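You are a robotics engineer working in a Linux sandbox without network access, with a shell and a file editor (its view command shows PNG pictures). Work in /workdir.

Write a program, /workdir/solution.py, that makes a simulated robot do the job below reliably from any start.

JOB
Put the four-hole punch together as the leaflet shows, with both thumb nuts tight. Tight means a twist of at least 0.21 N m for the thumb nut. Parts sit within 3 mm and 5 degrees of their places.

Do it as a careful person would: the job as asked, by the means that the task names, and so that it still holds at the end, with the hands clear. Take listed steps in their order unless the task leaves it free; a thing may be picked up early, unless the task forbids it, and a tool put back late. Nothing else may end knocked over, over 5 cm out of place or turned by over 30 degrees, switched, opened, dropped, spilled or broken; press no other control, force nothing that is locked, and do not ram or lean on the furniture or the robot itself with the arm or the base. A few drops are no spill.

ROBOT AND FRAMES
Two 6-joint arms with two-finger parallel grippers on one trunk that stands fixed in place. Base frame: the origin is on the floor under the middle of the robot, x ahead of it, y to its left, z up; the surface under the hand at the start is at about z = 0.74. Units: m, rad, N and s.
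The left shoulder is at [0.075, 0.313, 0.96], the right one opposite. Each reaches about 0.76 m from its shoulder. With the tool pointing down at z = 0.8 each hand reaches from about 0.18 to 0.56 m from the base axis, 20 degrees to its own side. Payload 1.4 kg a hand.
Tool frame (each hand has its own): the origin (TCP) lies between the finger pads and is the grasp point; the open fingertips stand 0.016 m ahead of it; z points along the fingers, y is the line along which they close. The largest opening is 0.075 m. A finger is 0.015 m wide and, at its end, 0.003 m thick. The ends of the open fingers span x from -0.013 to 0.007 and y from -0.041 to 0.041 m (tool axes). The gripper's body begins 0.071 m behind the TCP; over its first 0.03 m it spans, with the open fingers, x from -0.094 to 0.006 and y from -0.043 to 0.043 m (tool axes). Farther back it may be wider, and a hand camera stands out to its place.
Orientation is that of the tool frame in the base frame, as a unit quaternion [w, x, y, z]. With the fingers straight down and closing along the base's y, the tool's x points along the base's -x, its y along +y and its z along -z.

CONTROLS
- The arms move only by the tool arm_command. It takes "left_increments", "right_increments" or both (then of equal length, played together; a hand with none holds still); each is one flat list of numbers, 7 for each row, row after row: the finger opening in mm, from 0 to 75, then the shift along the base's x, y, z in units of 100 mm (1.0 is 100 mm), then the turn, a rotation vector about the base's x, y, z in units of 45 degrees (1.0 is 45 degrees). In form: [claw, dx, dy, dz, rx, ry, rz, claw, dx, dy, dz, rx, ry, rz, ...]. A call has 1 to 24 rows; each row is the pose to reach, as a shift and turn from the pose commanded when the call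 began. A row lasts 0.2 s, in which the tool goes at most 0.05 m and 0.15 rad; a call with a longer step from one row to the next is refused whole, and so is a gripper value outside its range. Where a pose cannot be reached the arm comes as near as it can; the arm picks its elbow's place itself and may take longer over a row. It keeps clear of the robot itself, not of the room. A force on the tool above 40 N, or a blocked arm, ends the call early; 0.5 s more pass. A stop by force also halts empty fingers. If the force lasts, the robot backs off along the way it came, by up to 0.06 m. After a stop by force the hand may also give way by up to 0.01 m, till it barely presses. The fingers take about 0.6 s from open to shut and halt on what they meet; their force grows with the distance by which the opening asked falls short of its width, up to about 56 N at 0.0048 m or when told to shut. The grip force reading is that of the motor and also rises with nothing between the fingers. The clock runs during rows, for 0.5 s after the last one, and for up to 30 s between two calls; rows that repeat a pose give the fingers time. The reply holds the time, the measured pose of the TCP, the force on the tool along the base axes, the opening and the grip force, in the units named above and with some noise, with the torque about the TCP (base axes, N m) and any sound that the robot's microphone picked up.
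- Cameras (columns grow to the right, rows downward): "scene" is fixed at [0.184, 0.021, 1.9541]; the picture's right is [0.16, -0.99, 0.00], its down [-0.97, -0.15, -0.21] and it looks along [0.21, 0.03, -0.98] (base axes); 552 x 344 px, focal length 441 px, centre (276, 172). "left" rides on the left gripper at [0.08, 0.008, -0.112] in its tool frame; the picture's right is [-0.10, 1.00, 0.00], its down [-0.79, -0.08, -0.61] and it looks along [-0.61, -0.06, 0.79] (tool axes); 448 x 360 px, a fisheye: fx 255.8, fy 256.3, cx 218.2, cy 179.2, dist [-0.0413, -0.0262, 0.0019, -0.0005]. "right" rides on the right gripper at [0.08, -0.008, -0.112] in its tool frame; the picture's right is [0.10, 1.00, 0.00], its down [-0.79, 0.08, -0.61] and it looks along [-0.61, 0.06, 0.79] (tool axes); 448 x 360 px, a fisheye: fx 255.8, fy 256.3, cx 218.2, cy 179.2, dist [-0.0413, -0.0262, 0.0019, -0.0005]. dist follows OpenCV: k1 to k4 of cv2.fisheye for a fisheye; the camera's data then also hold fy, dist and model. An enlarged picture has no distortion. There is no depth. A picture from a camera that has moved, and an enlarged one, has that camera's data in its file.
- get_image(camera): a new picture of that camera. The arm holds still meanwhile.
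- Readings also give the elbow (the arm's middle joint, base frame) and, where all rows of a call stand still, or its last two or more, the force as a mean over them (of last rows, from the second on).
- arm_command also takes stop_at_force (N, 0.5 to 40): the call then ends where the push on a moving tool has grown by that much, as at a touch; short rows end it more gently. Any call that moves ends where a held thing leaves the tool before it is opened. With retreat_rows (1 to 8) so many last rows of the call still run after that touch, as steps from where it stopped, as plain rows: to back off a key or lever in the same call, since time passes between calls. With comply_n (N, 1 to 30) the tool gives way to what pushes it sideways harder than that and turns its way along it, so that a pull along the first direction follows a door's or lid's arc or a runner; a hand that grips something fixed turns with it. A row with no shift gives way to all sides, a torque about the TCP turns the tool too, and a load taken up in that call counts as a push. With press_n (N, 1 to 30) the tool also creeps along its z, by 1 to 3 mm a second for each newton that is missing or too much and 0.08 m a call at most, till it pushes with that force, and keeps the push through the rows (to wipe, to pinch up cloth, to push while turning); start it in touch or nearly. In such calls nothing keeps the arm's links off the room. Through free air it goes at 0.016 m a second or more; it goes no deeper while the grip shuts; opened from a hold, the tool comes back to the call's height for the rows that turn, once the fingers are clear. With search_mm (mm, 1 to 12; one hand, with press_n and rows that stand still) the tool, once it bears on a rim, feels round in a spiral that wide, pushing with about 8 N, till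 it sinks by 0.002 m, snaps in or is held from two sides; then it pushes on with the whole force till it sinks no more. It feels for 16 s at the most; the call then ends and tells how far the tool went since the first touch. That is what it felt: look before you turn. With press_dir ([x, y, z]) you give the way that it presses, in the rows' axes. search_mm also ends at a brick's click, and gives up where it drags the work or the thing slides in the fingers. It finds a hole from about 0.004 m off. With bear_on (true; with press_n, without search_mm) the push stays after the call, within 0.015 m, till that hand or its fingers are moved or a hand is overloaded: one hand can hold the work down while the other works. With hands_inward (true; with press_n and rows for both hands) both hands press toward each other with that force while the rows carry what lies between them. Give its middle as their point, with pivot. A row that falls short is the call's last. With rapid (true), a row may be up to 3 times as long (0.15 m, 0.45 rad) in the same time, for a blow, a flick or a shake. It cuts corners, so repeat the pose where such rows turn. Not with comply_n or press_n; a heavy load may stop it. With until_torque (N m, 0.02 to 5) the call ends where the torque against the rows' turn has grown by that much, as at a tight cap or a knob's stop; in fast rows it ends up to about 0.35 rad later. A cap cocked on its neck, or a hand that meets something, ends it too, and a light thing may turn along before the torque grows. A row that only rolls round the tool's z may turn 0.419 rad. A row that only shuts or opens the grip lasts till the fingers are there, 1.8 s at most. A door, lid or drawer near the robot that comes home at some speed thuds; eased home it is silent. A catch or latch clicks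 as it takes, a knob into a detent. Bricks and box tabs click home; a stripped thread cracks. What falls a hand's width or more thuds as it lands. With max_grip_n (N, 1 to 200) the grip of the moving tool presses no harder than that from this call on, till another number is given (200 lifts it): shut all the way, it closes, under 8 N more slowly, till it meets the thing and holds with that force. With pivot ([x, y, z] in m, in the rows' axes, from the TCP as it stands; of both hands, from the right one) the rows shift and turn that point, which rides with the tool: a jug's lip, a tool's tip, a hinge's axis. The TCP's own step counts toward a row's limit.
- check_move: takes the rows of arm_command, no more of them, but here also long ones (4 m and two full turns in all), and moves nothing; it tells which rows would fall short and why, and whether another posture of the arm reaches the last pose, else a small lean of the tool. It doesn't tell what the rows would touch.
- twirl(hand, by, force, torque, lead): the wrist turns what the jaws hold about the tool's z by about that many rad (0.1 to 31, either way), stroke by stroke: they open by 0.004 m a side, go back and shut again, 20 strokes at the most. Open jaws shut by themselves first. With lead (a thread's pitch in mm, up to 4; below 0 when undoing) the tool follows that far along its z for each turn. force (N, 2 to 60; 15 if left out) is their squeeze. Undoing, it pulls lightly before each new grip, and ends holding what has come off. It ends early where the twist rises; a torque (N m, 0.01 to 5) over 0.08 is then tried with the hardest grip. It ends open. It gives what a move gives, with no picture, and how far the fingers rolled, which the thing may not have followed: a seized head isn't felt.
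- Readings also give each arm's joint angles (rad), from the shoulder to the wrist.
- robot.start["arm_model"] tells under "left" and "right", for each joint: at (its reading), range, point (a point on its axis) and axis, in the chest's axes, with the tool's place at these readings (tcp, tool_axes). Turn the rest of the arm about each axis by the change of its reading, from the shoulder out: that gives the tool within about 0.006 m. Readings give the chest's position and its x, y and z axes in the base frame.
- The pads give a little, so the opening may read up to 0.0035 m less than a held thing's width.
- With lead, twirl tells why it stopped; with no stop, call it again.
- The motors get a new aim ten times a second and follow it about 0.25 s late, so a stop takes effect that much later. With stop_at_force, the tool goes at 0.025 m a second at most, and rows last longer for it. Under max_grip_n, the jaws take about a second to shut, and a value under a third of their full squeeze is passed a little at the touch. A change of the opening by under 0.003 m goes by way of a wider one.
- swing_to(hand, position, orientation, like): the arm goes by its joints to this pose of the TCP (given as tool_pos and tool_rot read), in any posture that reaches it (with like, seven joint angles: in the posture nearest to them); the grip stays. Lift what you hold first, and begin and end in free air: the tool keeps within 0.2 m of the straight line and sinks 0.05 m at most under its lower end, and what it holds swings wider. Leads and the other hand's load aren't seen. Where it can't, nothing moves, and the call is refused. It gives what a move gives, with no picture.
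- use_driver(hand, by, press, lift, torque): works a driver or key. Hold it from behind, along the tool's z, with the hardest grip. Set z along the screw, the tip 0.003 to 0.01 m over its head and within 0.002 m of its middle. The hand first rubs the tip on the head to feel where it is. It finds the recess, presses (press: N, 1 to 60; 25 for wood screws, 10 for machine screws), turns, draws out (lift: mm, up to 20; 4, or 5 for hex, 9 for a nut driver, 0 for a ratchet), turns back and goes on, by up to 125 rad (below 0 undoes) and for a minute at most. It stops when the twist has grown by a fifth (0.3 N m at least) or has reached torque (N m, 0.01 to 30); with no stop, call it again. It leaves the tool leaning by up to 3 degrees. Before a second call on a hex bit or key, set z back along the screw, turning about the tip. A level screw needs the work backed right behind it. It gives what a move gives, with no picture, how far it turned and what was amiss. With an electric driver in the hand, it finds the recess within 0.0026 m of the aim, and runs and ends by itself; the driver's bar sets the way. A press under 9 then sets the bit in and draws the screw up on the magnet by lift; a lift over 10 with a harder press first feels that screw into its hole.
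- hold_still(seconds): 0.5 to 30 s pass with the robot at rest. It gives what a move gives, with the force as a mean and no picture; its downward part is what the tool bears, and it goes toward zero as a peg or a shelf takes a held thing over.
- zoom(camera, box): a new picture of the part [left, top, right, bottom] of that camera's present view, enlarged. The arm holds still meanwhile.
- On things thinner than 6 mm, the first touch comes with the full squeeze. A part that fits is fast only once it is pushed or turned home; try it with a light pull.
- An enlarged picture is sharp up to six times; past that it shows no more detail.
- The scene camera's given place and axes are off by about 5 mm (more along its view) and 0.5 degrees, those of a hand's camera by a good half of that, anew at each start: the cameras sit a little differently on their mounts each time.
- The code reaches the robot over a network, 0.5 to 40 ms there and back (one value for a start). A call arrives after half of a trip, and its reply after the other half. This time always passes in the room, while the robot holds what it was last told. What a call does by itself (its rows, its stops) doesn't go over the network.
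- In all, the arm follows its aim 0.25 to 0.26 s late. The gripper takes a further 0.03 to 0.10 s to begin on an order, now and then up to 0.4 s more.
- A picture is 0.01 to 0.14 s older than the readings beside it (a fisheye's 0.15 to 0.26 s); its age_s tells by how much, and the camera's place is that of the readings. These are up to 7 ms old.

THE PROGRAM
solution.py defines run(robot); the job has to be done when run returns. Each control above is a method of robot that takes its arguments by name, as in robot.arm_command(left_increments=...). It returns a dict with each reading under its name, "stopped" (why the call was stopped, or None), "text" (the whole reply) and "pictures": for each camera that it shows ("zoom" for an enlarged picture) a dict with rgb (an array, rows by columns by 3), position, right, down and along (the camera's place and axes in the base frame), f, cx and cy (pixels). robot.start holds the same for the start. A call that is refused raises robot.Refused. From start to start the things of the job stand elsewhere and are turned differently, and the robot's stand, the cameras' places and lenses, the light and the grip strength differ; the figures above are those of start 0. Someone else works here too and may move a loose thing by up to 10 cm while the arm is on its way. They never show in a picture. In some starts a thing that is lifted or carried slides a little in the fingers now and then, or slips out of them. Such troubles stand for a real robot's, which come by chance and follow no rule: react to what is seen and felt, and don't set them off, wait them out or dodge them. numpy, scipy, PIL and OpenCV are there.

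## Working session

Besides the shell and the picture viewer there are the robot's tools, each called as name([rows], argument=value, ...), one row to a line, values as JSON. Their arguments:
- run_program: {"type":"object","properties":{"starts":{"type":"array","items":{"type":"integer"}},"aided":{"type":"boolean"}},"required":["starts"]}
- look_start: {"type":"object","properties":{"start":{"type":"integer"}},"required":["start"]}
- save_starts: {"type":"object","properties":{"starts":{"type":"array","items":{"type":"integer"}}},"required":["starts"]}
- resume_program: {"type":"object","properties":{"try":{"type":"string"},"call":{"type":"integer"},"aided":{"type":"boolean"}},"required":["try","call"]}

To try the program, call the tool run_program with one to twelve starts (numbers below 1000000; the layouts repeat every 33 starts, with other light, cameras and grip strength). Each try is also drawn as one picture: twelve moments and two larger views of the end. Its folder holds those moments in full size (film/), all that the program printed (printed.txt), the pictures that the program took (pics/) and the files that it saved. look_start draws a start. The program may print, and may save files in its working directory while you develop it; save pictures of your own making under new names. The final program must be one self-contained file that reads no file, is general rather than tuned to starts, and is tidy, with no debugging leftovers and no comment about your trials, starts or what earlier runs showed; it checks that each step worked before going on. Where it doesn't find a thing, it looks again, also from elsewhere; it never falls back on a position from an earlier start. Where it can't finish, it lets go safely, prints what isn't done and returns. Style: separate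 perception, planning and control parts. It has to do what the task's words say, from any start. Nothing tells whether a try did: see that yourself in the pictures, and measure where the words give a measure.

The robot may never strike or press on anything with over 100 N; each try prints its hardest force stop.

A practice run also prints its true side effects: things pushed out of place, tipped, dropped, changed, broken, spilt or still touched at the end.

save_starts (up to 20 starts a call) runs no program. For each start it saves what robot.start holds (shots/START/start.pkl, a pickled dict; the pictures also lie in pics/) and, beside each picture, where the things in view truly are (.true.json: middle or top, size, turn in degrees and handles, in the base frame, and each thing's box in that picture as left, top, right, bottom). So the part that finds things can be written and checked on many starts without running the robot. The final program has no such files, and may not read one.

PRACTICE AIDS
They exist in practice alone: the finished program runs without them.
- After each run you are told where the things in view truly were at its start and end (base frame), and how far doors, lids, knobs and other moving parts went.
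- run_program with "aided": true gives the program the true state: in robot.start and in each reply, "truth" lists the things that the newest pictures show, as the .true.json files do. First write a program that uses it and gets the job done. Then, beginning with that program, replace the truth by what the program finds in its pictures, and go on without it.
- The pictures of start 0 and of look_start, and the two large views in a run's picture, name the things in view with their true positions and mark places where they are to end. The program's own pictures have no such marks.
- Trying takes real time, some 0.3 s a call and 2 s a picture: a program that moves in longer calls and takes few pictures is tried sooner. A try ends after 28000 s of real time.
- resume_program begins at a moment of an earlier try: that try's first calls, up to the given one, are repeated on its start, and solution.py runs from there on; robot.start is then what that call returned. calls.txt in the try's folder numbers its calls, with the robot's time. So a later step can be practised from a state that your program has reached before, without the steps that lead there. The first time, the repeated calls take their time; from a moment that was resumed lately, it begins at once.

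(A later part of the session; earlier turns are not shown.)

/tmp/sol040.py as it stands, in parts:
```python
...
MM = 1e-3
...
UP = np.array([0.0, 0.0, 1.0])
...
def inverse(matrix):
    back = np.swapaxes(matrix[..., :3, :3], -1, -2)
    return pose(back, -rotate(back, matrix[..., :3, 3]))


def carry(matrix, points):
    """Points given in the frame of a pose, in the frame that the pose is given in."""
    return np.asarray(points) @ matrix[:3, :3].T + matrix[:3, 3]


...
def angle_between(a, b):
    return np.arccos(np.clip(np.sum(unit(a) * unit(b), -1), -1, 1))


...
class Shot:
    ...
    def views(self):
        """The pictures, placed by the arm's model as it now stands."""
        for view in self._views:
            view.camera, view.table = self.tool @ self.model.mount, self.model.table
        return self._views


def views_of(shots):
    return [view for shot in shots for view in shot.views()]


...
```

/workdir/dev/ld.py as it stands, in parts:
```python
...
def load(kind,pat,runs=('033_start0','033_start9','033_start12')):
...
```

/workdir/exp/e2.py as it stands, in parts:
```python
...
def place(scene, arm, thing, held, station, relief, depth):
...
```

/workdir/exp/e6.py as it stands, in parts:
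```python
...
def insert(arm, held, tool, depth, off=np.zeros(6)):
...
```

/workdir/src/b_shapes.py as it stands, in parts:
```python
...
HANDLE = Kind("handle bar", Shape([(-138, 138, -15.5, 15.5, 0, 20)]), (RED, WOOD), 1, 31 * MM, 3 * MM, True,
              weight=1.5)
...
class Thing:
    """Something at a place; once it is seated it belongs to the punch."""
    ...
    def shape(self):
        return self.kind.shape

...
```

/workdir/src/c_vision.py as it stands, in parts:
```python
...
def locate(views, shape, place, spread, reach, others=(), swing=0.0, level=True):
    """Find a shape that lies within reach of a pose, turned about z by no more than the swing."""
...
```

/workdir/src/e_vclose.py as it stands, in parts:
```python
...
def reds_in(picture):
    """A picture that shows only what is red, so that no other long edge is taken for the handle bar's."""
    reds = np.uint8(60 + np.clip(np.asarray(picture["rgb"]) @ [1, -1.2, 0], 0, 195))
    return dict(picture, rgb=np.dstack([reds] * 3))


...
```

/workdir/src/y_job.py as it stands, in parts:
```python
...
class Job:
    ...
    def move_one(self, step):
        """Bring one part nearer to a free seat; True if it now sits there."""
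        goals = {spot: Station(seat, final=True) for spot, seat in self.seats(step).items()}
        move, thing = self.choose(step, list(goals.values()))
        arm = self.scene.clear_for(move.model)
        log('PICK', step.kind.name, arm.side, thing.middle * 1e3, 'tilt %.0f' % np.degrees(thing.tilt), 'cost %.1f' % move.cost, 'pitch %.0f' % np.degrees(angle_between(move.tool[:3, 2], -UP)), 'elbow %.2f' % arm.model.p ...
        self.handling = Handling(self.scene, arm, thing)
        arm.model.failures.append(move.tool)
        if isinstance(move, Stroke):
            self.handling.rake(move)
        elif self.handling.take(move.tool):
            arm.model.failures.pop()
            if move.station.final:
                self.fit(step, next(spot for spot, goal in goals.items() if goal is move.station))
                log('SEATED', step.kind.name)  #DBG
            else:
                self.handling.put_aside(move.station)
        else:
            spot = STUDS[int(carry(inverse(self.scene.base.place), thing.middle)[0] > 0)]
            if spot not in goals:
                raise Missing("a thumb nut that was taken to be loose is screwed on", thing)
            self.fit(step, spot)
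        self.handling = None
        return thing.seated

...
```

View /tmp/w/s.png

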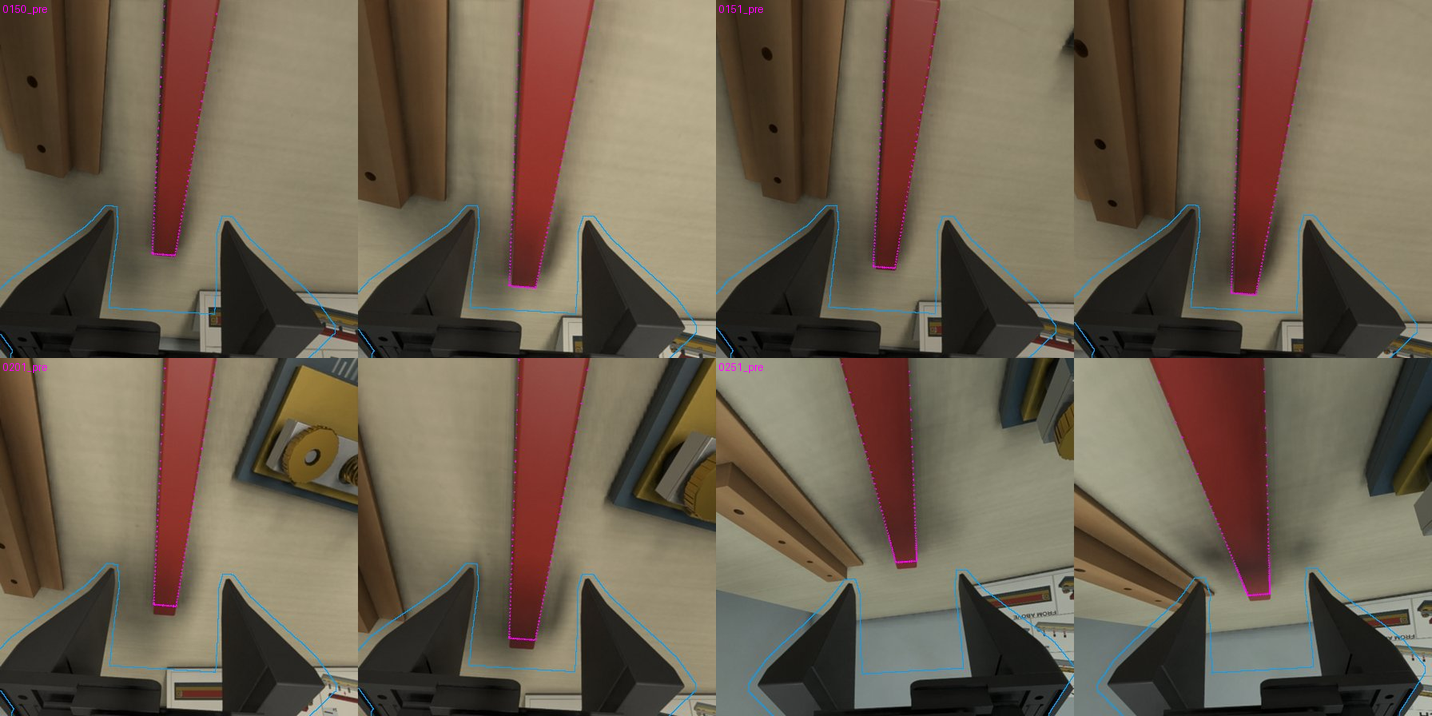

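View /tmp/w/s2.png

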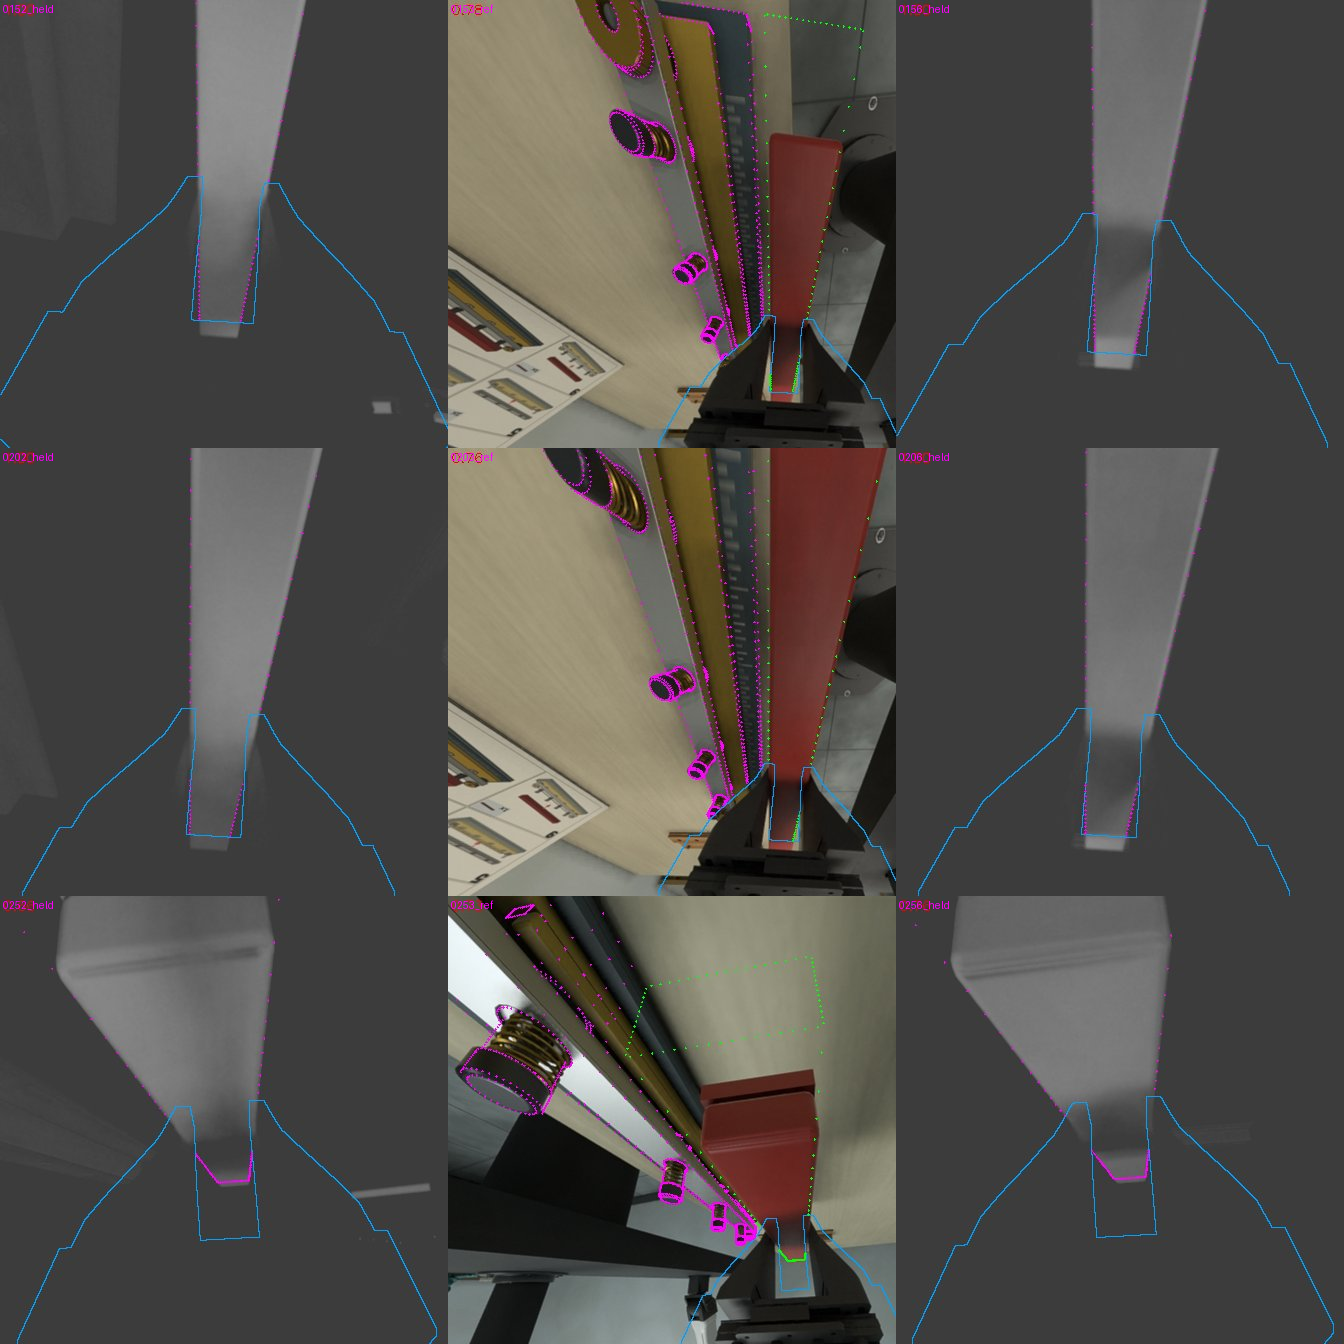

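```bash
cd /workdir && cat src/g_arm.py | sed -n 1,243p; cat dev/srch.py
```

```text
from f_plan import *  #DBG


# =============================================================================
# Control: one arm
# =============================================================================

class Setback(Exception):
    """Something went wrong that another try may put right."""


class Stopped(Setback):
    """The robot ended a move early."""


def picture_pose(picture):
    """The pose of a picture's camera as the robot gives it."""
    left, _, right = np.linalg.svd(np.array([picture["right"], picture["down"], picture["along"]], float).T)
    return pose(left @ right, picture["position"])


class Arm:
    """Moves one arm by true poses, and takes pictures with its camera."""

    ROW_SHIFT, ROW_TURN, ROWS = 45 * MM, 0.13, 24
    DITHER = np.array([0.6, 0.7, -0.8, 1.0, 0.8, 0.8])
    FULL_GRIP = 200
    SLACK = np.array([0.0055, 0.0065, 0.0065, 0.008, 0.008, 0.006])
    STIFFNESS = np.array([80.0, 80.0, 80.0, 10.0, 10.0, 10.0])

    def __init__(self, robot, side):
        self.robot, self.side = robot, side
        self.reply = robot.start
        self.lens = robot.start["pictures"][side]
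        self.kinematics = Kinematics(robot.start["arm_model"][side], robot.start["chest position"])
        self.given_mount = inverse(self.read) @ picture_pose(self.lens)
        self.model = ArmModel(self.kinematics, self.given_mount)
        self.outward = np.sign(self.kinematics.shoulder[1])
        self.rest = pose(tool_rotation(1.45 * self.outward, 0), [0.1, 0.6 * self.outward, 1.0])
        self.aim, self.goal, self.grip = self.read, self.tool, OPEN
        self.burden, self.trim, self.adrift, self.jolts = 0.0, np.zeros(6), False, 0

    def reading(self, name):
        return self.reply[f"{self.side}_{name}"]

    @property
    def read(self):
        rotation = Rotation.from_quat(self.reading("tool_rot"), scalar_first=True)
        return pose(rotation.as_matrix(), self.reading("tool_pos"))

    @property
    def tool(self):
        return self.model.true(self.read)

    @property
    def opening(self):
        return self.reading("gripper_width")

    # -- moving ---------------------------------------------------------------

    def aims(self, tools, push=np.zeros(3), extra=0.0):
        """What to command so that the soft joints stand at true tool poses and exert a push.

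        The extra is added to the joints' angles.
        """
        postures = self.model.posture(tools)
        torques = self.kinematics.jacobian(postures)[..., 3:] @ (push + self.burden * UP)[..., None]
        postures = postures + torques[..., 0] / self.STIFFNESS + self.trim + extra
        return self.kinematics.forward(self.kinematics.allowed(postures))

    def call(self, control, **arguments):
        try:
            self.reply = control(**arguments)
        except self.robot.Refused as refusal:
            raise Setback(f"the {self.side} arm's move was refused: {refusal}") from refusal
        if self.reply["stopped"] or "out of reach" in self.reply["text"]:
            self.aim, self.goal, self.adrift = self.read, self.tool, True
            self.jolts += "force" in (self.reply["stopped"] or "")
            raise Stopped(f"the {self.side} arm was stopped: {self.reply['stopped'] or 'a pose is out of reach'}")

    def play(self, aims, goal, grip=None, **options):
        """Run rows through aims that lead to a true pose."""
        self.grip = self.grip if grip is None else grip
        for first in range(0, len(aims), self.ROWS):
            chunk = np.asarray(aims[first:first + self.ROWS])
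            twists = twist_between(self.aim, chunk)
            rows = np.c_[np.full(len(chunk), self.grip / MM), twists[:, 3:] * 10, twists[:, :3] * 4 / np.pi]
            self.call(self.robot.arm_command, **{f"{self.side}_increments": rows.ravel().tolist()}, **options)
            self.aim = chunk[-1]
        self.goal = goal

    def swing(self, goal):
        """Go by the joints to a true pose; this also tells the robot afresh where the aim is."""
        aim = self.aims(goal)
        quaternion = Rotation.from_matrix(aim[:3, :3]).as_quat(scalar_first=True)
        self.call(self.robot.swing_to, hand=self.side, position=aim[:3, 3].tolist(), orientation=quaternion.tolist(),
                  like=self.kinematics.readings(self.kinematics.backward(aim)).tolist())
        self.aim, self.goal, self.adrift = aim, goal, False

    def paced(self, path, speeds):
        """Rows along a dense path of aims that start and end gently."""
        path = np.concatenate([self.aim[None], path])
        twists = twist_between(path[:-1], path[1:])
        cost = np.maximum(np.linalg.norm(twists[:, 3:], axis=1) / np.minimum(self.ROW_SHIFT, 0.2 * speeds),
                          np.linalg.norm(twists[:, :3], axis=1) / self.ROW_TURN)
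        way = np.r_[0, np.cumsum(cost + 1e-9)]
        pace = np.ones(int(np.ceil(way[-1])) + 1)
        pace[[0, -1]] = 0.5
        marks = np.cumsum(pace) / pace.sum() * way[-1]
        index = np.clip(np.searchsorted(way, marks) - 1, 0, len(twists) - 1)
        part = (marks - way[index]) / (way[index + 1] - way[index])
        return twisted(path[index], twists[index] * part[:, None])

    def follow(self, path, speed=0.15, grip=None, settle=False, press=0.0, **options):
        """Move along a dense path of true poses, pressing down with a force, and come to rest.

        To settle, every joint is rocked ever less about its aim, so that friction leaves it there.
        """
        outstretched = self.model.outstretched(path)
        rows = self.paced(self.aims(path, -press * UP), np.where(outstretched, min(speed, 0.09), speed))
        rocking = 0.015 * np.repeat((-1.0) ** np.arange(8) * np.linspace(1, 0.25, 8), 2) if settle else [0.0]
        rocking = np.r_[rocking, np.zeros(5 if outstretched[-10:].any() else 1)]
        rest = self.aims(path[-1], -press * UP, np.outer(rocking, self.DITHER))
        self.play(np.concatenate([rows, rest]), path[-1], grip, **options)

    def glide(self, goal, speed=0.08, **options):
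        """Move straight to a true pose."""
        self.follow(line(self.goal, goal), speed, **options)

    def rise(self, height, speed=0.08, **options):
        self.glide(above(self.goal, height), speed, **options)

    def trace(self, tools, pushes=np.zeros(3), **options):
        """Go through true poses, one in each row, aiming ahead by what the joints' friction keeps back."""
        postures = self.kinematics.allowed(self.model.posture(np.concatenate([self.goal[None], tools])))
        lead = self.SLACK * np.clip(np.gradient(postures, axis=0)[1:] / 5e-4, -1, 1)
        aims = self.aims(tools, pushes, lead)
        self.play(np.concatenate([aims, aims[-1:]]), tools[-1], **options)

    def land(self, goal, speed=0.04, press=0.0):
        """Move straight and closely to a true pose nearby, ending with a push."""
        twist = twist_between(self.goal, goal)
        rows = 2 + int(max(np.linalg.norm(twist[3:]) / (0.2 * speed), np.linalg.norm(twist[:3]) / 0.05))
        parts = np.arange(1, rows + 1)[:, None] / rows
        self.trace(twisted(self.goal, parts * twist), -press * parts ** 3 * UP)

    def travel(self, goal, relief, load=None, **options):
        """Go over everything on the table to a true pose; the load is a part at its pose in the tool frame."""
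        points = [Gripper.finger_skin(OPEN), Gripper.body_skin(self.model.mount)]
        if load:
            points.append(carry(load.place, load.shape.skin))
        path = route(self.model, relief, self.goal, goal, np.vstack(points))
        self.follow(path, 0.17 if load else 0.22, **options)
        lag = self.kinematics.backward(self.aim) - self.kinematics.backward(self.read)
        if self.adrift or np.abs(lag).max() > 0.12:
            log('DESYNC', twist_between(self.aim, self.read) * 1e3, self.kinematics.backward(self.aim), self.kinematics.backward(self.read))  #DBG
            self.swing(goal)

    def park(self, relief):
        if np.linalg.norm(self.goal[:3, 3] - self.rest[:3, 3]) > 0.08:
            self.travel(self.rest, relief)

    def pause(self, seconds=0.5):
        self.reply = self.robot.hold_still(seconds=seconds)

    def set_grip(self, grip, **options):
        self.play([self.aim], self.goal, grip, **options)

    def balance(self):
        """Make up for what a load still draws the settled joints off their aim."""
        miss = self.kinematics.allowed(self.model.posture(self.goal)) - self.kinematics.backward(self.read)
        log('balance', miss * 1e3, 'weight', self.burden + miss[1:4] * self.STIFFNESS[1:4] / self.kinematics.jacobian(self.model.posture(self.goal))[1:4, 5])  #DBG
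        if strain(self.model, self.goal) < 8:
            self.trim = self.trim + miss.clip(-0.05, 0.05)

    def feel(self, touch, pivot, radius, press, drag, swing=0.0, rows=47):
        """Rub a held part on its seat in a widening spiral, so that it drops in.

        The tool pose of the first touch is given; the part also swings about the upright through the pivot.
        The push leans ahead by the drag that the rubbing is expected to meet.
        """
        row = np.arange(rows)
        size = np.clip(np.minimum((row + 1) / (rows - 4), (rows - 2 - row) / 3), 0, 1)
        shifts = radius * size[:, None] * about(2, row * 2 * np.pi / 9)[..., 0]
        turns = shift(pivot) @ pose(about(2, swing * size * np.sin(row * 2 * np.pi / 5.6))) @ shift(-pivot)
        drags = drag * unit(np.gradient(shifts, axis=0)) * (size > 0)[:, None]
        self.trace(shift(shifts) @ turns @ touch, drags - press * UP)

    def wiggle(self, goal, size, press, rows=0):
        """Move slowly down to a true pose, to and fro in ever new directions, so that a sliding part doesn't catch."""
        twist = twist_between(self.goal, goal)
        rows = max(rows, 4 + int(np.linalg.norm(twist[3:]) / (1.3 * MM)))
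        row = np.arange(1, rows + 1)
        sizes = size * np.sin(row * 2 * np.pi / 5) * (row < rows - 1)
        shifts = sizes[:, None] * about(2, 0.15 * row - goal[2, 3] / (6 * MM))[..., 0]
        parts = np.minimum(row * 1.3 * MM / np.linalg.norm(twist[3:]), 1)
        self.trace(shift(shifts) @ twisted(self.goal, parts[:, None] * twist), -press * UP)

    def is_held_back(self):
        """Pull up lightly; if the hand doesn't come up, ease off again and return True."""
        before = self.tool
        self.land(raised(before, 9 * MM), 0.02)
        log('  pull %.1f' % ((self.tool - before)[2, 3] * 1e3))  #DBG
        if self.tool[2, 3] - before[2, 3] > 3.2 * MM:
            return False
        self.land(before)
        return True

    def release(self, opening):
        """Take all strain off the joints where they stand, and open the fingers."""
        self.burden, self.trim = 0.0, np.zeros(6)
        self.glide(self.tool, 0.05)
        self.set_grip(opening, max_grip_n=self.FULL_GRIP)

    # -- looking --------------------------------------------------------------

    def zoom(self, box):
        return self.robot.zoom(camera=self.side, box=[float(edge) for edge in box])["pictures"]["zoom"]

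    def shoot(self, boxes):
        pictures = [self.zoom(box) for box in boxes]
        read = picture_pose(pictures[-1]) @ inverse(self.given_mount)
        if np.abs(self.kinematics.backward(self.aim) - self.kinematics.backward(read) - self.trim).max() > 0.03: log('LAG', (self.kinematics.backward(self.aim) - self.kinematics.backward(read)) * 1e3, 'elbow %.2f' % self.kinematics.backward(self.aim)[2])  #DBG
        return Shot(self.model, self.kinematics.backward(read), self.opening, pictures)

    def box_around(self, point, width):
        """The square of the fisheye picture that takes in so wide a field around a point."""
        x, y, z = carry(inverse(self.tool @ self.model.mount), point)
        angle = min(np.arctan2(np.hypot(x, y), z), 1.2)
        bent = angle * np.polyval(np.r_[self.lens["dist"][::-1], 1], angle ** 2)
        middle = np.array([self.lens["cx"], self.lens["cy"]]) + self.lens["f"] * bent * unit(np.array([x, y]))
        size = np.array(np.shape(self.lens["rgb"])[1::-1])
        half = np.clip(self.lens["f"] * np.arctan2(width / 2, np.linalg.norm([x, y, z])), 38, 140)
        middle = np.clip(middle, half, size - half)
        return np.r_[middle - half, middle + half]

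    def look(self, point, width):
        return self.shoot([self.box_around(point, width)])

    def pose_at(self, bearing, radius, height, yaw, pitch):
        """A tool pose given from the shoulder, with angles counted toward the arm's own side."""
        x, y, _ = self.kinematics.shoulder + radius * about(2, self.outward * bearing)[:, 0]
        return pose(tool_rotation(self.outward * (bearing + yaw), pitch), [x, y, height])
import sys; sys.path.insert(0,'/workdir/dev')
from ld import *
DBG['dir']='/tmp/w'
import os
np.set_printoptions(precision=0,suppress=True,linewidth=200)
def one(run,n):
    D=load(None,'search%04d'%n,[run])[0]; scene=D['scene']
    scene.things=[Thing(KINDS()[k],p,s) for k,p,s in D['things']]
    return D,scene
if __name__=='__main__':
  lines=[]
  sol.log=lambda *a: lines.append(' '.join(str(x) for x in a))
  for arg in sys.argv[1:]:
    run,ns=arg.split(':')
    for n in ns.split(','):
        D,scene=one(run,int(n)); t0=time.process_time(); lines.clear()
        found=find_small_parts(D['shots'],scene.things,scene.missing(),scene.chances())
        print(run,n,len(D['shots']),{k.name:c for k,c in scene.missing().items()},'%.0fs'%(time.process_time()-t0),[(t.kind.name,t.middle*1e3,round(np.degrees(t.tilt))) for t in found])
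        for l in lines:
            if ' OK ' in l or os.environ.get('ALL'): print('     ',l[:130])
```

```bash
cd /workdir && cat src/c_vision.py
```

```text
from b_shapes import *  #DBG


# =============================================================================
# Perception: pictures, colours and edges
# =============================================================================

def paint_hull(image, pixels, value):
    cv2.fillConvexPoly(image, cv2.convexHull(np.round(pixels * 8).astype(np.int32)), value, shift=3)


class View:
    """An enlarged picture with its camera's pose, the table's colour in it and a mask of the hand."""

    DIRECTIONS = 8

    def __init__(self, picture, camera, table=None, hand=()):
        self.rgb = np.asarray(picture["rgb"])
        self.focal = float(picture["f"])
        self.centre = np.array([picture["cx"], picture["cy"]]) - 0.5
        self.camera = camera
        self.table = table
        self.masked = self.silhouette(hand, 2 + 0.006 * self.focal)
        self._edge_maps = {}

    def crop(self, points, margin):
        """The part of the view within a margin, in metres, around some points."""
        pixels, size = self.project(points), np.array(self.rgb.shape[1::-1])
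        spare = margin / self.pixel_size(np.mean(points, 0)) + 8
        low = np.clip(pixels.min(0) - spare, 0, size - 32).astype(int)
        high = np.clip(pixels.max(0) + spare, low + 32, size).astype(int)
        window = np.s_[low[1]:high[1], low[0]:high[0]]
        cx, cy = self.centre - low + 0.5
        part = View(dict(rgb=self.rgb[window], f=self.focal, cx=cx, cy=cy), self.camera, self.table)
        part.masked = self.masked[window]
        if self.table is not None:
            part.materials = self.materials[window]
        return part

    def nudged(self, pixels):
        """The view with all that it projects moved by so many pixels."""
        view = copy.copy(self)
        view.centre = self.centre + pixels
        return view

    def moved(self, motion):
        view = copy.copy(self)
        view.camera = motion @ self.camera
        return view

    @property
    def eye(self):
        return self.camera[:3, 3]

    def local(self, points):
        return (np.asarray(points) - self.eye) @ self.camera[:3, :3]

    def project(self, points):
        local = self.local(points)
        return self.centre + self.focal * local[..., :2] / np.maximum(local[..., 2:], 5 * MM)

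    def rays(self, pixels):
        slopes = (np.asarray(pixels, float) - self.centre) / self.focal
        return unit(np.concatenate([slopes, np.ones_like(slopes[..., :1])], -1) @ self.camera[:3, :3].T)

    def ground(self, pixels, height):
        """Where the pixels' rays meet the level plane at that height."""
        rays = self.rays(pixels)
        return self.eye + rays * ((height - self.eye[2]) / np.minimum(rays[..., 2:], -1e-3))

    def pixel_size(self, point):
        return max(self.local(point)[2], 0.02) / self.focal

    def takes_in(self, thing):
        """Whether some of a thing may lie in the picture."""
        pixels = self.project(thing.bounds)
        return (pixels.min(0) < self.rgb.shape[1::-1]).all() and (pixels.max(0) > 0).all()

    def silhouette(self, pieces, margin=0):
        """A mask of convex pieces, grown by the margin in pixels."""
        mask = np.zeros(self.rgb.shape[:2], np.uint8)
        for corners in pieces:
            if self.local(corners)[:, 2].max() > 5 * MM:
                paint_hull(mask, self.project(corners), 1)
        size = 2 * int(round(margin)) + 1
        return cv2.dilate(mask, np.ones((size, size), np.uint8)) > 0

    def shows(self, pixels):
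        """Which pixels lie inside the picture and not on the hand."""
        height, width = self.rgb.shape[:2]
        inside = (pixels > 2).all(-1) & (pixels < [width - 3, height - 3]).all(-1)
        return inside & ~self.at(self.masked, pixels)

    def at(self, image, pixels):
        """The values of a picture-sized array at the nearest pixels."""
        columns = np.clip(pixels[..., 0] + 0.5, 0, image.shape[1] - 1).astype(int)
        rows = np.clip(pixels[..., 1] + 0.5, 0, image.shape[0] - 1).astype(int)
        return image[rows, columns]

    @cached_property
    def materials(self):
        """The material at each pixel, judged by its colour against the table's."""
        tone = np.log((cv2.GaussianBlur(self.rgb, (0, 0), 0.8).astype(np.float32) + 6) / np.float32(self.table + 6))
        tone = cv2.transform(tone, np.float32([[1, 0, -1], [1, -1, 0], [1 / 3, 1 / 3, 1 / 3]]))
        samples = tone[::6, ::6].reshape(-1, 3)
        bare = (np.abs(samples) < [0.15, 0.1, 0.6]).all(1)
        if bare.mean() > 0.2:
            tone -= np.median(samples[bare], 0)
        warm, red, light = cv2.split(tone)
        materials = np.full(warm.shape, BARE, np.uint8)
        materials[(warm < -0.1) | (light > 0.45)] = STEEL
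        materials[(light < -0.8) & (warm < 0.12)] = BLACK
        materials[(warm < -0.38) & (red < -0.15) & (light < -0.25)] = BLUE
        materials[(warm > 0.25) & (red > 0.11)] = WOOD
        materials[(warm > 0.22) & (red < 0.33 * warm)] = YELLOW
        materials[(red > 0.45) & (red > 0.7 * warm)] = RED
        materials[self.masked] = HIDDEN
        return materials

    def unexplained(self, things):
        """The materials, with those that known things account for hidden.

        The guide bar's top covers the bed, and the marks of the base's ruler look like steel.
        """
        materials = self.materials.copy()
        tops = [thing.bounds[1::2] for thing in things if thing.kind is GUIDE and thing.seated]
        for thing in things:
            if thing.kind.materials == (WOOD,) or not self.takes_in(thing):
                continue
            margin = min(2.5 * MM / self.pixel_size(thing.middle), 10) + 1
            covered = self.silhouette(thing.pieces, margin)
            if thing.kind is BED and tops:
                covered &= ~ndimage.minimum_filter(self.silhouette(tops), 2 * int(margin) + 1)
            if thing.kind is BASE:
                materials[self.silhouette([carry(thing.place, RULER)], margin) & (materials == STEEL)] = HIDDEN
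            own = np.isin(np.arange(8), thing.kind.materials + (BARE,))
            materials[covered] = np.where(own, HIDDEN, np.arange(8))[materials[covered]]
        return materials

    @cached_property
    def smooth(self):
        return cv2.GaussianBlur(np.sqrt(self.rgb.astype(np.float32) / 255), (0, 0), 0.8)

    @cached_property
    def _gradient(self):
        """The strength of the edge at each pixel, and twice its direction as a unit vector."""
        gx = cv2.Sobel(self.smooth, cv2.CV_32F, 1, 0, scale=1 / 8)
        gy = cv2.Sobel(self.smooth, cv2.CV_32F, 0, 1, scale=1 / 8)
        add = np.ones((1, 3), np.float32)
        cosine, sine = cv2.transform(gx * gx - gy * gy, add), cv2.transform(2 * gx * gy, add)
        square = cv2.magnitude(cosine, sine) + 1e-12
        return np.sqrt(square), cosine / square, sine / square

    @cached_property
    def faint(self):
        """The strength of an edge that just stands out from the grain."""
        return max(0.008, 2.5 * float(np.median(self._gradient[0][::4, ::4])))

    def edge_maps(self, scale):
        """For each direction, a map (shrunk by the scale) of how near such an edge lies."""
        if scale not in self._edge_maps:
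            strength, cosine, sine = self._gradient
            clear = strength ** 2 / (strength ** 2 + (2 * self.faint) ** 2)
            maps = []
            for angle in np.arange(self.DIRECTIONS) * 2 * np.pi / self.DIRECTIONS:
                agree = np.maximum(cosine * float(np.cos(angle)) + sine * float(np.sin(angle)), 0)
                pooled = cv2.dilate(clear * agree ** 3, np.ones((scale, scale), np.uint8),
                                    anchor=(0, 0))[::scale, ::scale]
                maps.append(cv2.GaussianBlur(pooled, (3, 3), 0.7))
            self._edge_maps[scale] = np.array(maps)
        return self._edge_maps[scale]

    def nearest_edges(self, pixels, normals, reach):
        """The offset along each normal to the most likely edge, and that edge's strength."""
        steps = np.arange(-np.ceil(reach) - 2, np.ceil(reach) + 3)
        lines = (pixels[:, None] + normals[:, None] * steps[:, None]).astype(np.float32)
        profile = cv2.remap(self.smooth, lines[..., 0], lines[..., 1], cv2.INTER_LINEAR,
                            borderMode=cv2.BORDER_REPLICATE)
        slope = np.sqrt(np.square(profile[:, 2:] - profile[:, :-2]).sum(2)) / 2
        before, here, after = slope[:, :-2], slope[:, 1:-1], slope[:, 2:]
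        merit = np.sqrt(here) * np.exp(-0.5 * (steps[2:-2] / reach) ** 2) * (here >= before) * (here >= after)
        index = np.arange(len(pixels)), merit.argmax(1)
        before, here, after = before[index], here[index], after[index]
        offsets = steps[2:-2][index[1]] + 0.5 * (before - after) / np.minimum(before - 2 * here + after, -1e-9)
        _, cosine, sine = self._gradient
        found = pixels + normals * offsets[:, None]
        agree = (self.at(cosine, found) * (normals[:, 0] ** 2 - normals[:, 1] ** 2)
                 + self.at(sine, found) * 2 * normals[:, 0] * normals[:, 1])
        return offsets, here * (merit[index] > 0) * (agree > 0.5)


@dataclass
class Trace:
    """The points of a shape's edges that one view can show."""

    view: View
    points: np.ndarray
    pixels: np.ndarray
    normals: np.ndarray
    lengths: np.ndarray

    @classmethod
    def of(cls, view, shape, place, others=()):
        points, steps = shape.edges(carry(inverse(place), view.eye))
        points, steps = carry(place, points), steps @ place[:3, :3].T
        keep = view.shows(view.project(points)) & (view.local(points)[:, 2] > 0.02)
        points, steps = points[keep], steps[keep]
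        for other in others:
            if len(points) and view.takes_in(other):
                keep = ~other.hides(points, view.eye)
                points, steps = points[keep], steps[keep]
        along = view.project(points + steps / 2) - view.project(points - steps / 2)
        return cls(view, points, view.project(points), unit(along)[:, ::-1] * [-1, 1],
                   np.linalg.norm(along, axis=1))

    def thinned(self, most):
        step = 1 + len(self.points) // most
        return Trace(self.view, self.points[::step], self.pixels[::step], self.normals[::step],
                     self.lengths[::step] * step)

    def support(self, pixels, tolerance):
        """The length of edge that the picture bears out, for each of many places of the points."""
        scale = int(np.clip(np.ceil(tolerance / self.view.pixel_size(self.points.mean(0))), 2, 12))
        maps = self.view.edge_maps(scale)
        angles = np.arctan2(self.normals[:, 1], self.normals[:, 0])
        bins = np.round(angles / np.pi * len(maps)).astype(int) % len(maps)
        cells = np.clip((pixels + 0.5) / scale, 0, np.array(maps.shape[:0:-1]) - 1).astype(int)
        return maps[bins, cells[..., 1], cells[..., 0]] @ self.lengths

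    def gradient(self):
        """How far each point moves along its normal, in pixels, for a shift in space."""
        local = self.view.local(self.points)
        slope = (self.normals * local[:, :2]).sum(1) / local[:, 2]
        return (np.c_[self.normals, -slope] * self.view.focal / local[:, 2:]) @ self.view.camera[:3, :3].T


@dataclass
class Fit:
    """A pose found from edges, how well they fix it, and the share of them that was there."""

    place: np.ndarray
    information: np.ndarray
    share: float
    length: float


def edge_scores(views, shape, place, twists, step, others=()):
    """How well the pictures' edges agree with the shape at each of many nearby poses."""
    total, weight = np.zeros(len(twists)), 1e-9
    moves = twisted(place, twists) @ inverse(place)
    for view in views:
        trace = Trace.of(view, shape, place, others).thinned(250)
        if len(trace.points):
            points = trace.points @ moves[:, :3, :3].transpose(0, 2, 1) + moves[:, None, :3, 3]
            total += trace.support(view.project(points), step)
            weight += trace.lengths.sum()
    return total / weight


def refine(views, shape, place, spread, reach, others=(), expected=None):
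    """Fit a shape's pose to the edges that lie within reach of it.

    The spread holds the standard deviations, in turn and shift, of the pose around the expected one,
    or else is the inverse of their covariance.
    """
    expected = place if expected is None else expected
    prior = spread if np.ndim(spread) == 2 else np.diag(1 / np.square(spread))
    fit = Fit(place, np.zeros((6, 6)), 0.0, 0.0)
    for part in (1, 0.6, 0.35, 0.2, 0):
        rows = []
        for view in views:
            trace = Trace.of(view, shape, fit.place, others)
            if len(trace.points):
                size = view.pixel_size(trace.points.mean(0))
                span = max(2.0, 0.3 * MM / size, part * reach / size)
                offsets, strengths = view.nearest_edges(trace.pixels, trace.normals, span)
                gradient = trace.gradient()
                trust = np.clip(strengths / view.faint - 0.7, 0, 2) / 2
                rows.append(np.c_[np.cross(trace.points - fit.place[:3, 3], gradient), gradient, offsets,
                                  trust, trace.lengths, np.full(len(trust), span), np.full(len(trust), size)])
        if not rows:
            break
        rows = np.vstack(rows)
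        jacobian, (offsets, trust, lengths, spans, sizes) = rows[:, :6], rows[:, 6:].T
        worth = trust * lengths / np.maximum(8, 3 * MM / sizes) / np.maximum(1, 0.15 * MM / sizes) ** 2
        pull = prior @ twist_between(fit.place, expected)
        twist = np.zeros(6)
        for softness in (1.0, 0.5, 0.3, 0.25, 0.25):
            errors = offsets - jacobian @ twist
            weights = worth / (1 + (errors / np.maximum(0.7, softness * spans)) ** 2)
            information = jacobian.T @ (jacobian * weights[:, None])
            twist = np.linalg.solve(information + prior, jacobian.T @ (weights * offsets) + pull)
        found = (trust > 0.15) & (np.abs(errors) < np.maximum(1.2, 0.35 * MM / sizes))
        fit = Fit(twisted(fit.place, twist), information, lengths @ found / lengths.sum(), lengths @ sizes)
    return fit


def locate(views, shape, place, spread, reach, others=(), swing=0.0, level=True):
    """Find a shape that lies within reach of a pose, turned about z by no more than the swing."""
    while reach > 2.5 * MM:
        step = reach / 5
        shifts = np.arange(-5, 6) * step
        count = int(np.ceil(swing * 0.12 / step))
        twists = grid([0], [0], np.linspace(-swing, swing, 2 * count + 1), shifts, shifts, [0] if level else shifts)
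        scores = edge_scores(views, shape, place, twists, step, others)
        scores *= 1 - 0.03 * np.sum(twists[:, 3:] ** 2, 1) / reach ** 2
        place = twisted(place, twists[scores.argmax()])
        reach, swing = 1.1 * step, swing / max(count, 1)
    return refine(views, shape, place, spread, max(reach, 2 * MM), others)


def slid_along(views, shape, fit, spread, span, others=(), level=True):
    """The best of a fit and of others within a span along a long shape, whose long edges fit anywhere there."""
    slides = np.outer(np.arange(-span, span + MM, 1.5 * MM), np.r_[0, 0, 0, fit.place[:3, 0]])
    best = slides[edge_scores(views, shape, fit.place, slides, 1.5 * MM, others).argmax()]
    if np.linalg.norm(best) < 2 * MM:
        return fit
    other = locate(views, shape, twisted(fit.place, best), spread, 3 * MM, others, level=level)
    log(' slid %.2f -> %.2f' % (fit.share, other.share), best[3:] * 1e3)  #DBG
    return other if other.share > fit.share + 0.04 else fit


def locate_coil(views, place, spread, shifts, others=()):
    """Find a spring by its wire at one of some shifts from a pose; it may be spun any way."""
    coil, twists, starts = Coil(), np.c_[0 * shifts, shifts], []
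    for spun in place @ pose(about(2, np.arange(8) * np.pi / 4)):
        scores = edge_scores(views, coil, spun, twists, 0.5 * MM, others)
        starts.append((scores.max(), twisted(spun, twists[scores.argmax()])))
    starts.sort(key=lambda start: -start[0])
    return max((refine(views, coil, start, spread, MM, others) for _, start in starts[:4]), key=lambda fit: fit.share)


def table_colour(views):
    """The colour of the table: the commonest light one over its middle."""
    spots = grid(np.linspace(0.28, 0.66, 40), np.linspace(-0.55, 0.55, 100), [TABLE])
    colours = []
    for view in views:
        pixels = view.project(spots)
        colours.append(view.at(view.rgb, pixels[view.shows(pixels)]).astype(float))
    colours = np.vstack(colours)
    brightness = colours.sum(1)
    return np.median(colours[brightness >= np.percentile(brightness, 50)], 0)
```

```bash
cd /workdir && cat dev/ld.py | head -60; cat > /tmp/w/h1.py <<'E'
import sys; sys.path.insert(0,'/workdir/dev')
from srch import *
np.set_printoptions(precision=1,suppress=True)
for D in load('handle bar','ref',['044_start149'])[:8]:
    s=D['shots'][0]; v=s.views()[0]
    tool=s.tool
    held=inverse(tool)@D['hiding'][0][1]
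    cam=inverse(tool)@v.camera
    print(D.get('name'),v.rgb.shape,'f %.0f'%v.focal,v.centre,'cam',cam[:3,3]*1e3,cam[:3,2]*100,'held',held[:3,3]*1e3,held[:3,0]*100)
E
OMP_NUM_THREADS=1 python3 /tmp/w/h1.py
```

```text
import sys; sys.path.insert(0,'/workdir/dev'); import lib, close, glob
from sol import *
import sol
def load(kind,pat,runs=('033_start0','033_start9','033_start12')):
    out=[]
    for run in runs:
        scene=close.load(run); M={a.side=='left':a.model for a in scene.arms}
        for f in sorted(glob.glob('runs/%s/dbg/%s*.pkl'%(run,pat))):
            D=pickle.load(open(f,'rb'))
            if kind is None or D.get('kind')==kind:
                if 'shots' in D: D['shots']=[Shot(M[bool(l)],p,o,pics) for l,p,o,pics in D['shots']]
                D['file']=f; D['scene']=scene; D['n']=int(f[-8:-4]); D['run']=run[4:]; out.append(D)
    return out
def sheet(ims,cols=4,size=400):
    ims=[cv2.resize(i,(size,size)) for i in ims]; ims+=[0*ims[0]]*(-len(ims)%cols)
    cv2.imwrite('/tmp/w/s.png',np.vstack([np.hstack(ims[i:i+cols]) for i in range(0,len(ims),cols)])[:,:,::-1])
def draw(v,shape,place,text='',others=()):
    im=v.rgb.copy()
    for u in Trace.of(v,shape,place,others).pixels: cv2.circle(im,(int(u[0]),int(u[1])),1,(255,0,255),-1)
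    cv2.putText(im,text,(3,16),0,.55,(255,0,0),1); return im
None (448, 448, 3) f 160 [341.6 341.6] cam [  77.1   -5.7 -106.4] [-61.1   5.9  79. ] held [-8.3 -0.4 32.6] [-99.    1.9  14.1]
None (448, 448, 3) f 160 [341.6 341.6] cam [  77.1   -5.7 -106.4] [-61.1   5.9  79. ] held [-8.7 -0.5 32.6] [-99.    1.7  14.2]
None (448, 448, 3) f 160 [341.6 341.6] cam [  77.1   -5.7 -106.4] [-61.1   5.9  79. ] held [-8.6  0.2 32.3] [-98.5   0.7  17.1]
None (448, 448, 3) f 160 [341.6 341.6] cam [  77.1   -5.7 -106.4] [-61.1   5.9  79. ] held [17.1 -0.3 18.6] [-99.    0.3  14.1]
None (448, 448, 3) f 160 [341.6 341.6] cam [  77.1   -5.7 -106.4] [-61.1   5.9  79. ] held [17.3 -0.1 18.6] [-99.    0.5  14.1]
None (448, 448, 3) f 160 [341.6 341.6] cam [  77.1   -5.7 -106.4] [-61.1   5.9  79. ] held [17.3 -0.2 18.4] [-99.    0.4  14. ]
None (448, 448, 3) f 160 [341.6 341.6] cam [  82.2    8.1 -109.2] [-61.1  -6.   79. ] held [-6.  -1.3 27.5] [-79.6   0.1  60.6]
None (448, 448, 3) f 160 [341.6 341.6] cam [  82.2    8.1 -109.2] [-61.1  -6.   79. ] held [-6.  -1.3 27.1] [-79.4   0.1  60.7]
```

```bash
cd /workdir && cat > /tmp/w/h2.py <<'E'
import sys; sys.path.insert(0,'/workdir/dev')
from srch import *
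np.set_printoptions(precision=1,suppress=True)
sol.log=lambda *a:None; sol.show=lambda *a,**k:None
runs=[os.path.basename(r) for r in sorted(glob.glob('runs/044_*'))]
for run in runs:
  f=sorted(glob.glob('runs/%s/dbg/pre*.pkl'%run))[-4:]
  for ff in f:
   for D in load('handle bar',os.path.basename(ff)[:-4],[run]):
    th=Thing(HANDLE,D['place']); out=[]
    for red in (0,1):
        shots=[replace(s,pictures=[reds_in(p) for p in s.pictures]) for s in D['shots']] if red else D['shots']
        views=views_of(shots); place=th.place
        for view,reach in zip(views,(10*MM,3*MM)):
            fit=locate([view],th.shape,place,[.01,.01,.03,reach,reach,.003],reach,(),3*reach); place=fit.place
        d=carry(inverse(th.place),Thing(HANDLE,place).middle)-th.shape.middle
        d[0]*=np.sign(place[:3,0]@(place[:3,3]-views[-1].eye))
        out.append('%.2f %s'%(fit.share,d*1e3))
    print(run,D['n'],'pitch %.0f'%np.degrees(angle_between(D['shots'][0].tool[:3,2],-UP)),*out,sep='  |  ')
E
OMP_NUM_THREADS=1 python3 /tmp/w/h2.py; for r in runs/04[34]_*; do T=$(grep "PICK handle" $r/log.txt | tail -1 | awk '{print $1}'); [ -n "$T" ] && echo $r $(awk -v T=$T '$1>T' $r/log.txt | grep -c settled) $(awk -v T=$T '$1>T' $r/log.txt | grep " held" | head -1 | cut -c16-100) $(awk -v T=$T '$1>T' $r/log.txt | grep " gap" | tail -1 | cut -c16-80); done
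```

```text
044_start149  |  150  |  pitch 8  |  0.95 [-10.8  -0.4   8.8]  |  0.99 [-0.2  1.2 -0.2]
044_start149  |  151  |  pitch 6  |  0.97 [-6.9  0.5  2.2]  |  0.99 [11.   2.4 -8.5]
044_start149  |  201  |  pitch 8  |  0.91 [-1.6  0.3  1.1]  |  0.96 [1.3 0.4 0.2]
044_start149  |  251  |  pitch 38  |  0.96 [ 2.2 -4.9  3.7]  |  0.96 [11.1 -4.9  3.1]
044_start35  |  182  |  pitch 15  |  0.99 [ 4.8 -0.1  0.5]  |  0.99 [ 0.9 -0.1  0.5]
044_start36  |  151  |  pitch 15  |  0.99 [ 2.7  0.3 -1.4]  |  0.99 [ 0.4  0.3 -1.3]
044_start37  |  183  |  pitch 15  |  0.95 [ 4.3 -1.1 -5. ]  |  0.99 [-1.2 -1.5  0.2]
044_start39  |  148  |  pitch 22  |  0.99 [ 3.  -0.5 -3. ]  |  0.99 [ 2.1 -0.5 -2.7]
044_start40  |  147  |  pitch 45  |  0.94 [ 7.1  0.1 -1.2]  |  0.99 [ 6.7  0.2 -1.2]
044_start42  |  170  |  pitch 15  |  0.99 [ 2.4 -0.6  0.8]  |  0.99 [ 0.1 -0.6  0.4]
044_start45  |  146  |  pitch 22  |  0.99 [ 3.9 -0.2 -1.2]  |  0.99 [ 2.4 -0.1 -1.5]
044_start47  |  146  |  pitch 15  |  0.92 [-7.6  0.1  8.8]  |  0.99 [0.6 1.6 1.4]
044_start48  |  171  |  pitch 15  |  0.99 [ 1.8 -1.4  1. ]  |  0.99 [ 0.6 -1.3  0.4]
044_start51  |  156  |  pitch 7  |  0.99 [-2.5  3.7  2.5]  |  0.99 [-0.6  3.7  1.4]
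runs/043_start32 1 held [-0.5 -0. 9. ] [ 1.4 -5.6 4.5 0.3 0.1 0.9] 1.00 no truth gap [-0.3 0.5] [-3.8 2.7 3.2 -0.2 0.8 0.1] [-0.2, 0.2, 0.
runs/043_start33 3 held [-0.4 0. 10.5] [ 0.6 -3.2 -2.3 -0.1 0.2 -0.2] 0.93 no truth gap [ 0.8 -0.6] [-2.2 -4.5 -0.8 -5.5 -0.3 0.1] [1.4, 0.1, 0.2
runs/043_start34 1 held [-2. -0. 7.3] [ 0.2 4.6 -0.5 1.6 0.1 0.7] 1.00 no truth gap [1.3 0.4] [ 3.9 -2.9 -1.7 -1. 1. 0.8] [0.2, 0.1, 1.3]
runs/043_start43 1 held [-0.9 -0. 11.1] [-0.6 -5.9 6.4 0.7 0.3 1.7] 1.00 no truth gap [ 0.5 -0. ] [ 1.3 -1.5 -0.9 -3.8 -0.2 0.2] [-0.1, -1.1, -
runs/043_start44 1 held [ 0.2 -0. 8.8] [ 0.3 9.9 -5.3 0.2 0.2 1.2] 1.00 no truth gap [-0.4 -0. ] [-6. 1.2 2.8 -1.9 -0.8 -0.2] [0.7, 0.4, 0.4
runs/043_start46 9 held [-0.8 0. 7.6] [ 0.1 -8.4 0.8 -0. 0. 1.1] 1.00 no truth gap [-0.8 -2.4] [-4.5 4.9 3.8 -3.7 -2.3 -1.6] [1.2, 0.2, 3.6
runs/043_start49 1 held [-0.6 0. 8.3] [ 0.1 8.6 -2.8 0.9 0.2 1.1] 1.00 no truth gap [0.7 0.2] [-2.6 -1.8 0.3 -1.2 0.5 0.4] [1.2, 0.1, 3.2]
runs/043_start55 1 held [-1.3 -0. 9.8] [ 0.2 -7.5 -0. 0.8 0.1 1.5] 1.00 no truth gap [ 0. -0.6] [ 2.5 2.1 1.6 -3.6 0.1 -0.3] [1.2, 0.3, 0.4
runs/043_start57 1 held [-0.4 0. 10.7] [ 0.5 -9.2 5.2 0. 0.2 0. ] 0.98 no truth gap [ 0.6 -0.2] [-5.2 -2.7 1.1 -2.4 -0.5 0.2] [3.6, 1.4, 1.8
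runs/043_start61 1 held [-1.3 -0. 9.1] [0.5 4.5 1.7 0.2 0.2 0.8] 1.00 no truth gap [3.4 1.3] [-1.8 -6.8 -0.7 -3.5 0.6 2.3] [1.1, 1.4, 0.7]
runs/044_start149 9 held [-10.4 0. 20. ] [ 0.4 -5. -3.9 -0.6 -0.3 -0.8] 0.66 no truth gap [-0.1 0.5] [ 0.5 -2. 1.3 -2.8 -0.2 0.2] [0.6, -0.3, 0.
runs/044_start35 1 held [-1.9 -0. 10.2] [ 0.2 1.6 -2.2 0.4 0.1 1.3] 1.00 no truth gap [ 0.1 -0.3] [-3.1 -1.5 -2.2 -2.4 -1. -0.1] [-2.8, -1.1, 1
runs/044_start36 1 held [-1.5 0. 8.2] [0.3 5. 0.2 0.9 0.1 1.2] 1.00 no truth gap [-0.1 -0.1] [ 0.2 -0. -0.4 -2. 0. -0.1] [0.7, 1.2, 2.9
runs/044_start37 1 held [-0.4 0. 12.1] [-0.1 28.9 -4.9 -1.1 0.1 -3.7] 1.00 no truth gap [ 0.6 -0.2] [-4.7 -2.5 2.8 1.8 1.5 0.2] [1.4, 0.8, 3.4
runs/044_start39 1 held [14.5 0. 3.6] [ 1.1 -3.2 5.5 -0.2 -0.2 -0.6] 0.95 no truth gap [0.2 1.1] [-5.7 -2.8 4.2 0.5 -1.4 0.6] [1.1, 1.5, 2.1]
runs/044_start40 1 held [3.5 0. 9.5] [-1.1 5.5 -6. -0.2 0.9 -0.2] 0.88 no truth gap [ 0.3 -0.2] [-7.8 -1.8 1. -1.7 -1.7 0. ] [-2.5, -0.6, -
runs/044_start42 1 held [-1.4 -0. 9.9] [0.2 6.2 1.1 1. 0.1 2.2] 1.00 no truth gap [ 0.4 -0.1] [-0.8 -1.6 0. -3.7 -0.9 0.2] [1.8, 1.0, 0.6
runs/044_start45 1 held [-0.3 0. 9.3] [ 1.3 -7.7 2.7 0.1 0. 0.2] 0.91 no truth gap [ 0.1 -0.1] [-2.1 -0.4 -1.8 -2.5 -0.4 -0. ] [0.1, 0.0, -0.
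runs/044_start47 3 held [-1.1 0. 8.7] [ 0.5 -6.2 0.2 4.2 0.1 7.6] 0.94 no truth gap [ 0.8 -1. ] [ 1.6 -5.7 0.2 -3.5 0.8 -0.1] [1.4, 0.3, 2.5
runs/044_start48 1 held [-0.1 0. 9.2] [-0.1 4.2 -1.8 0.4 0. 1.4] 1.00 no truth gap [0.4 0.3] [ 0.2 -0.1 3.2 -0.9 -1.2 0.3] [0.2, -0.5, 0.0]
runs/044_start51 1 held [-0.4 -0. 8.4] [-0. 5. -1.3 0.8 0. 1.5] 1.00 no truth gap [-0.2 0.3] [ 1.7 -1.3 0.8 2.5 -0.2 0.1] [-1.2, -0.8, -
```

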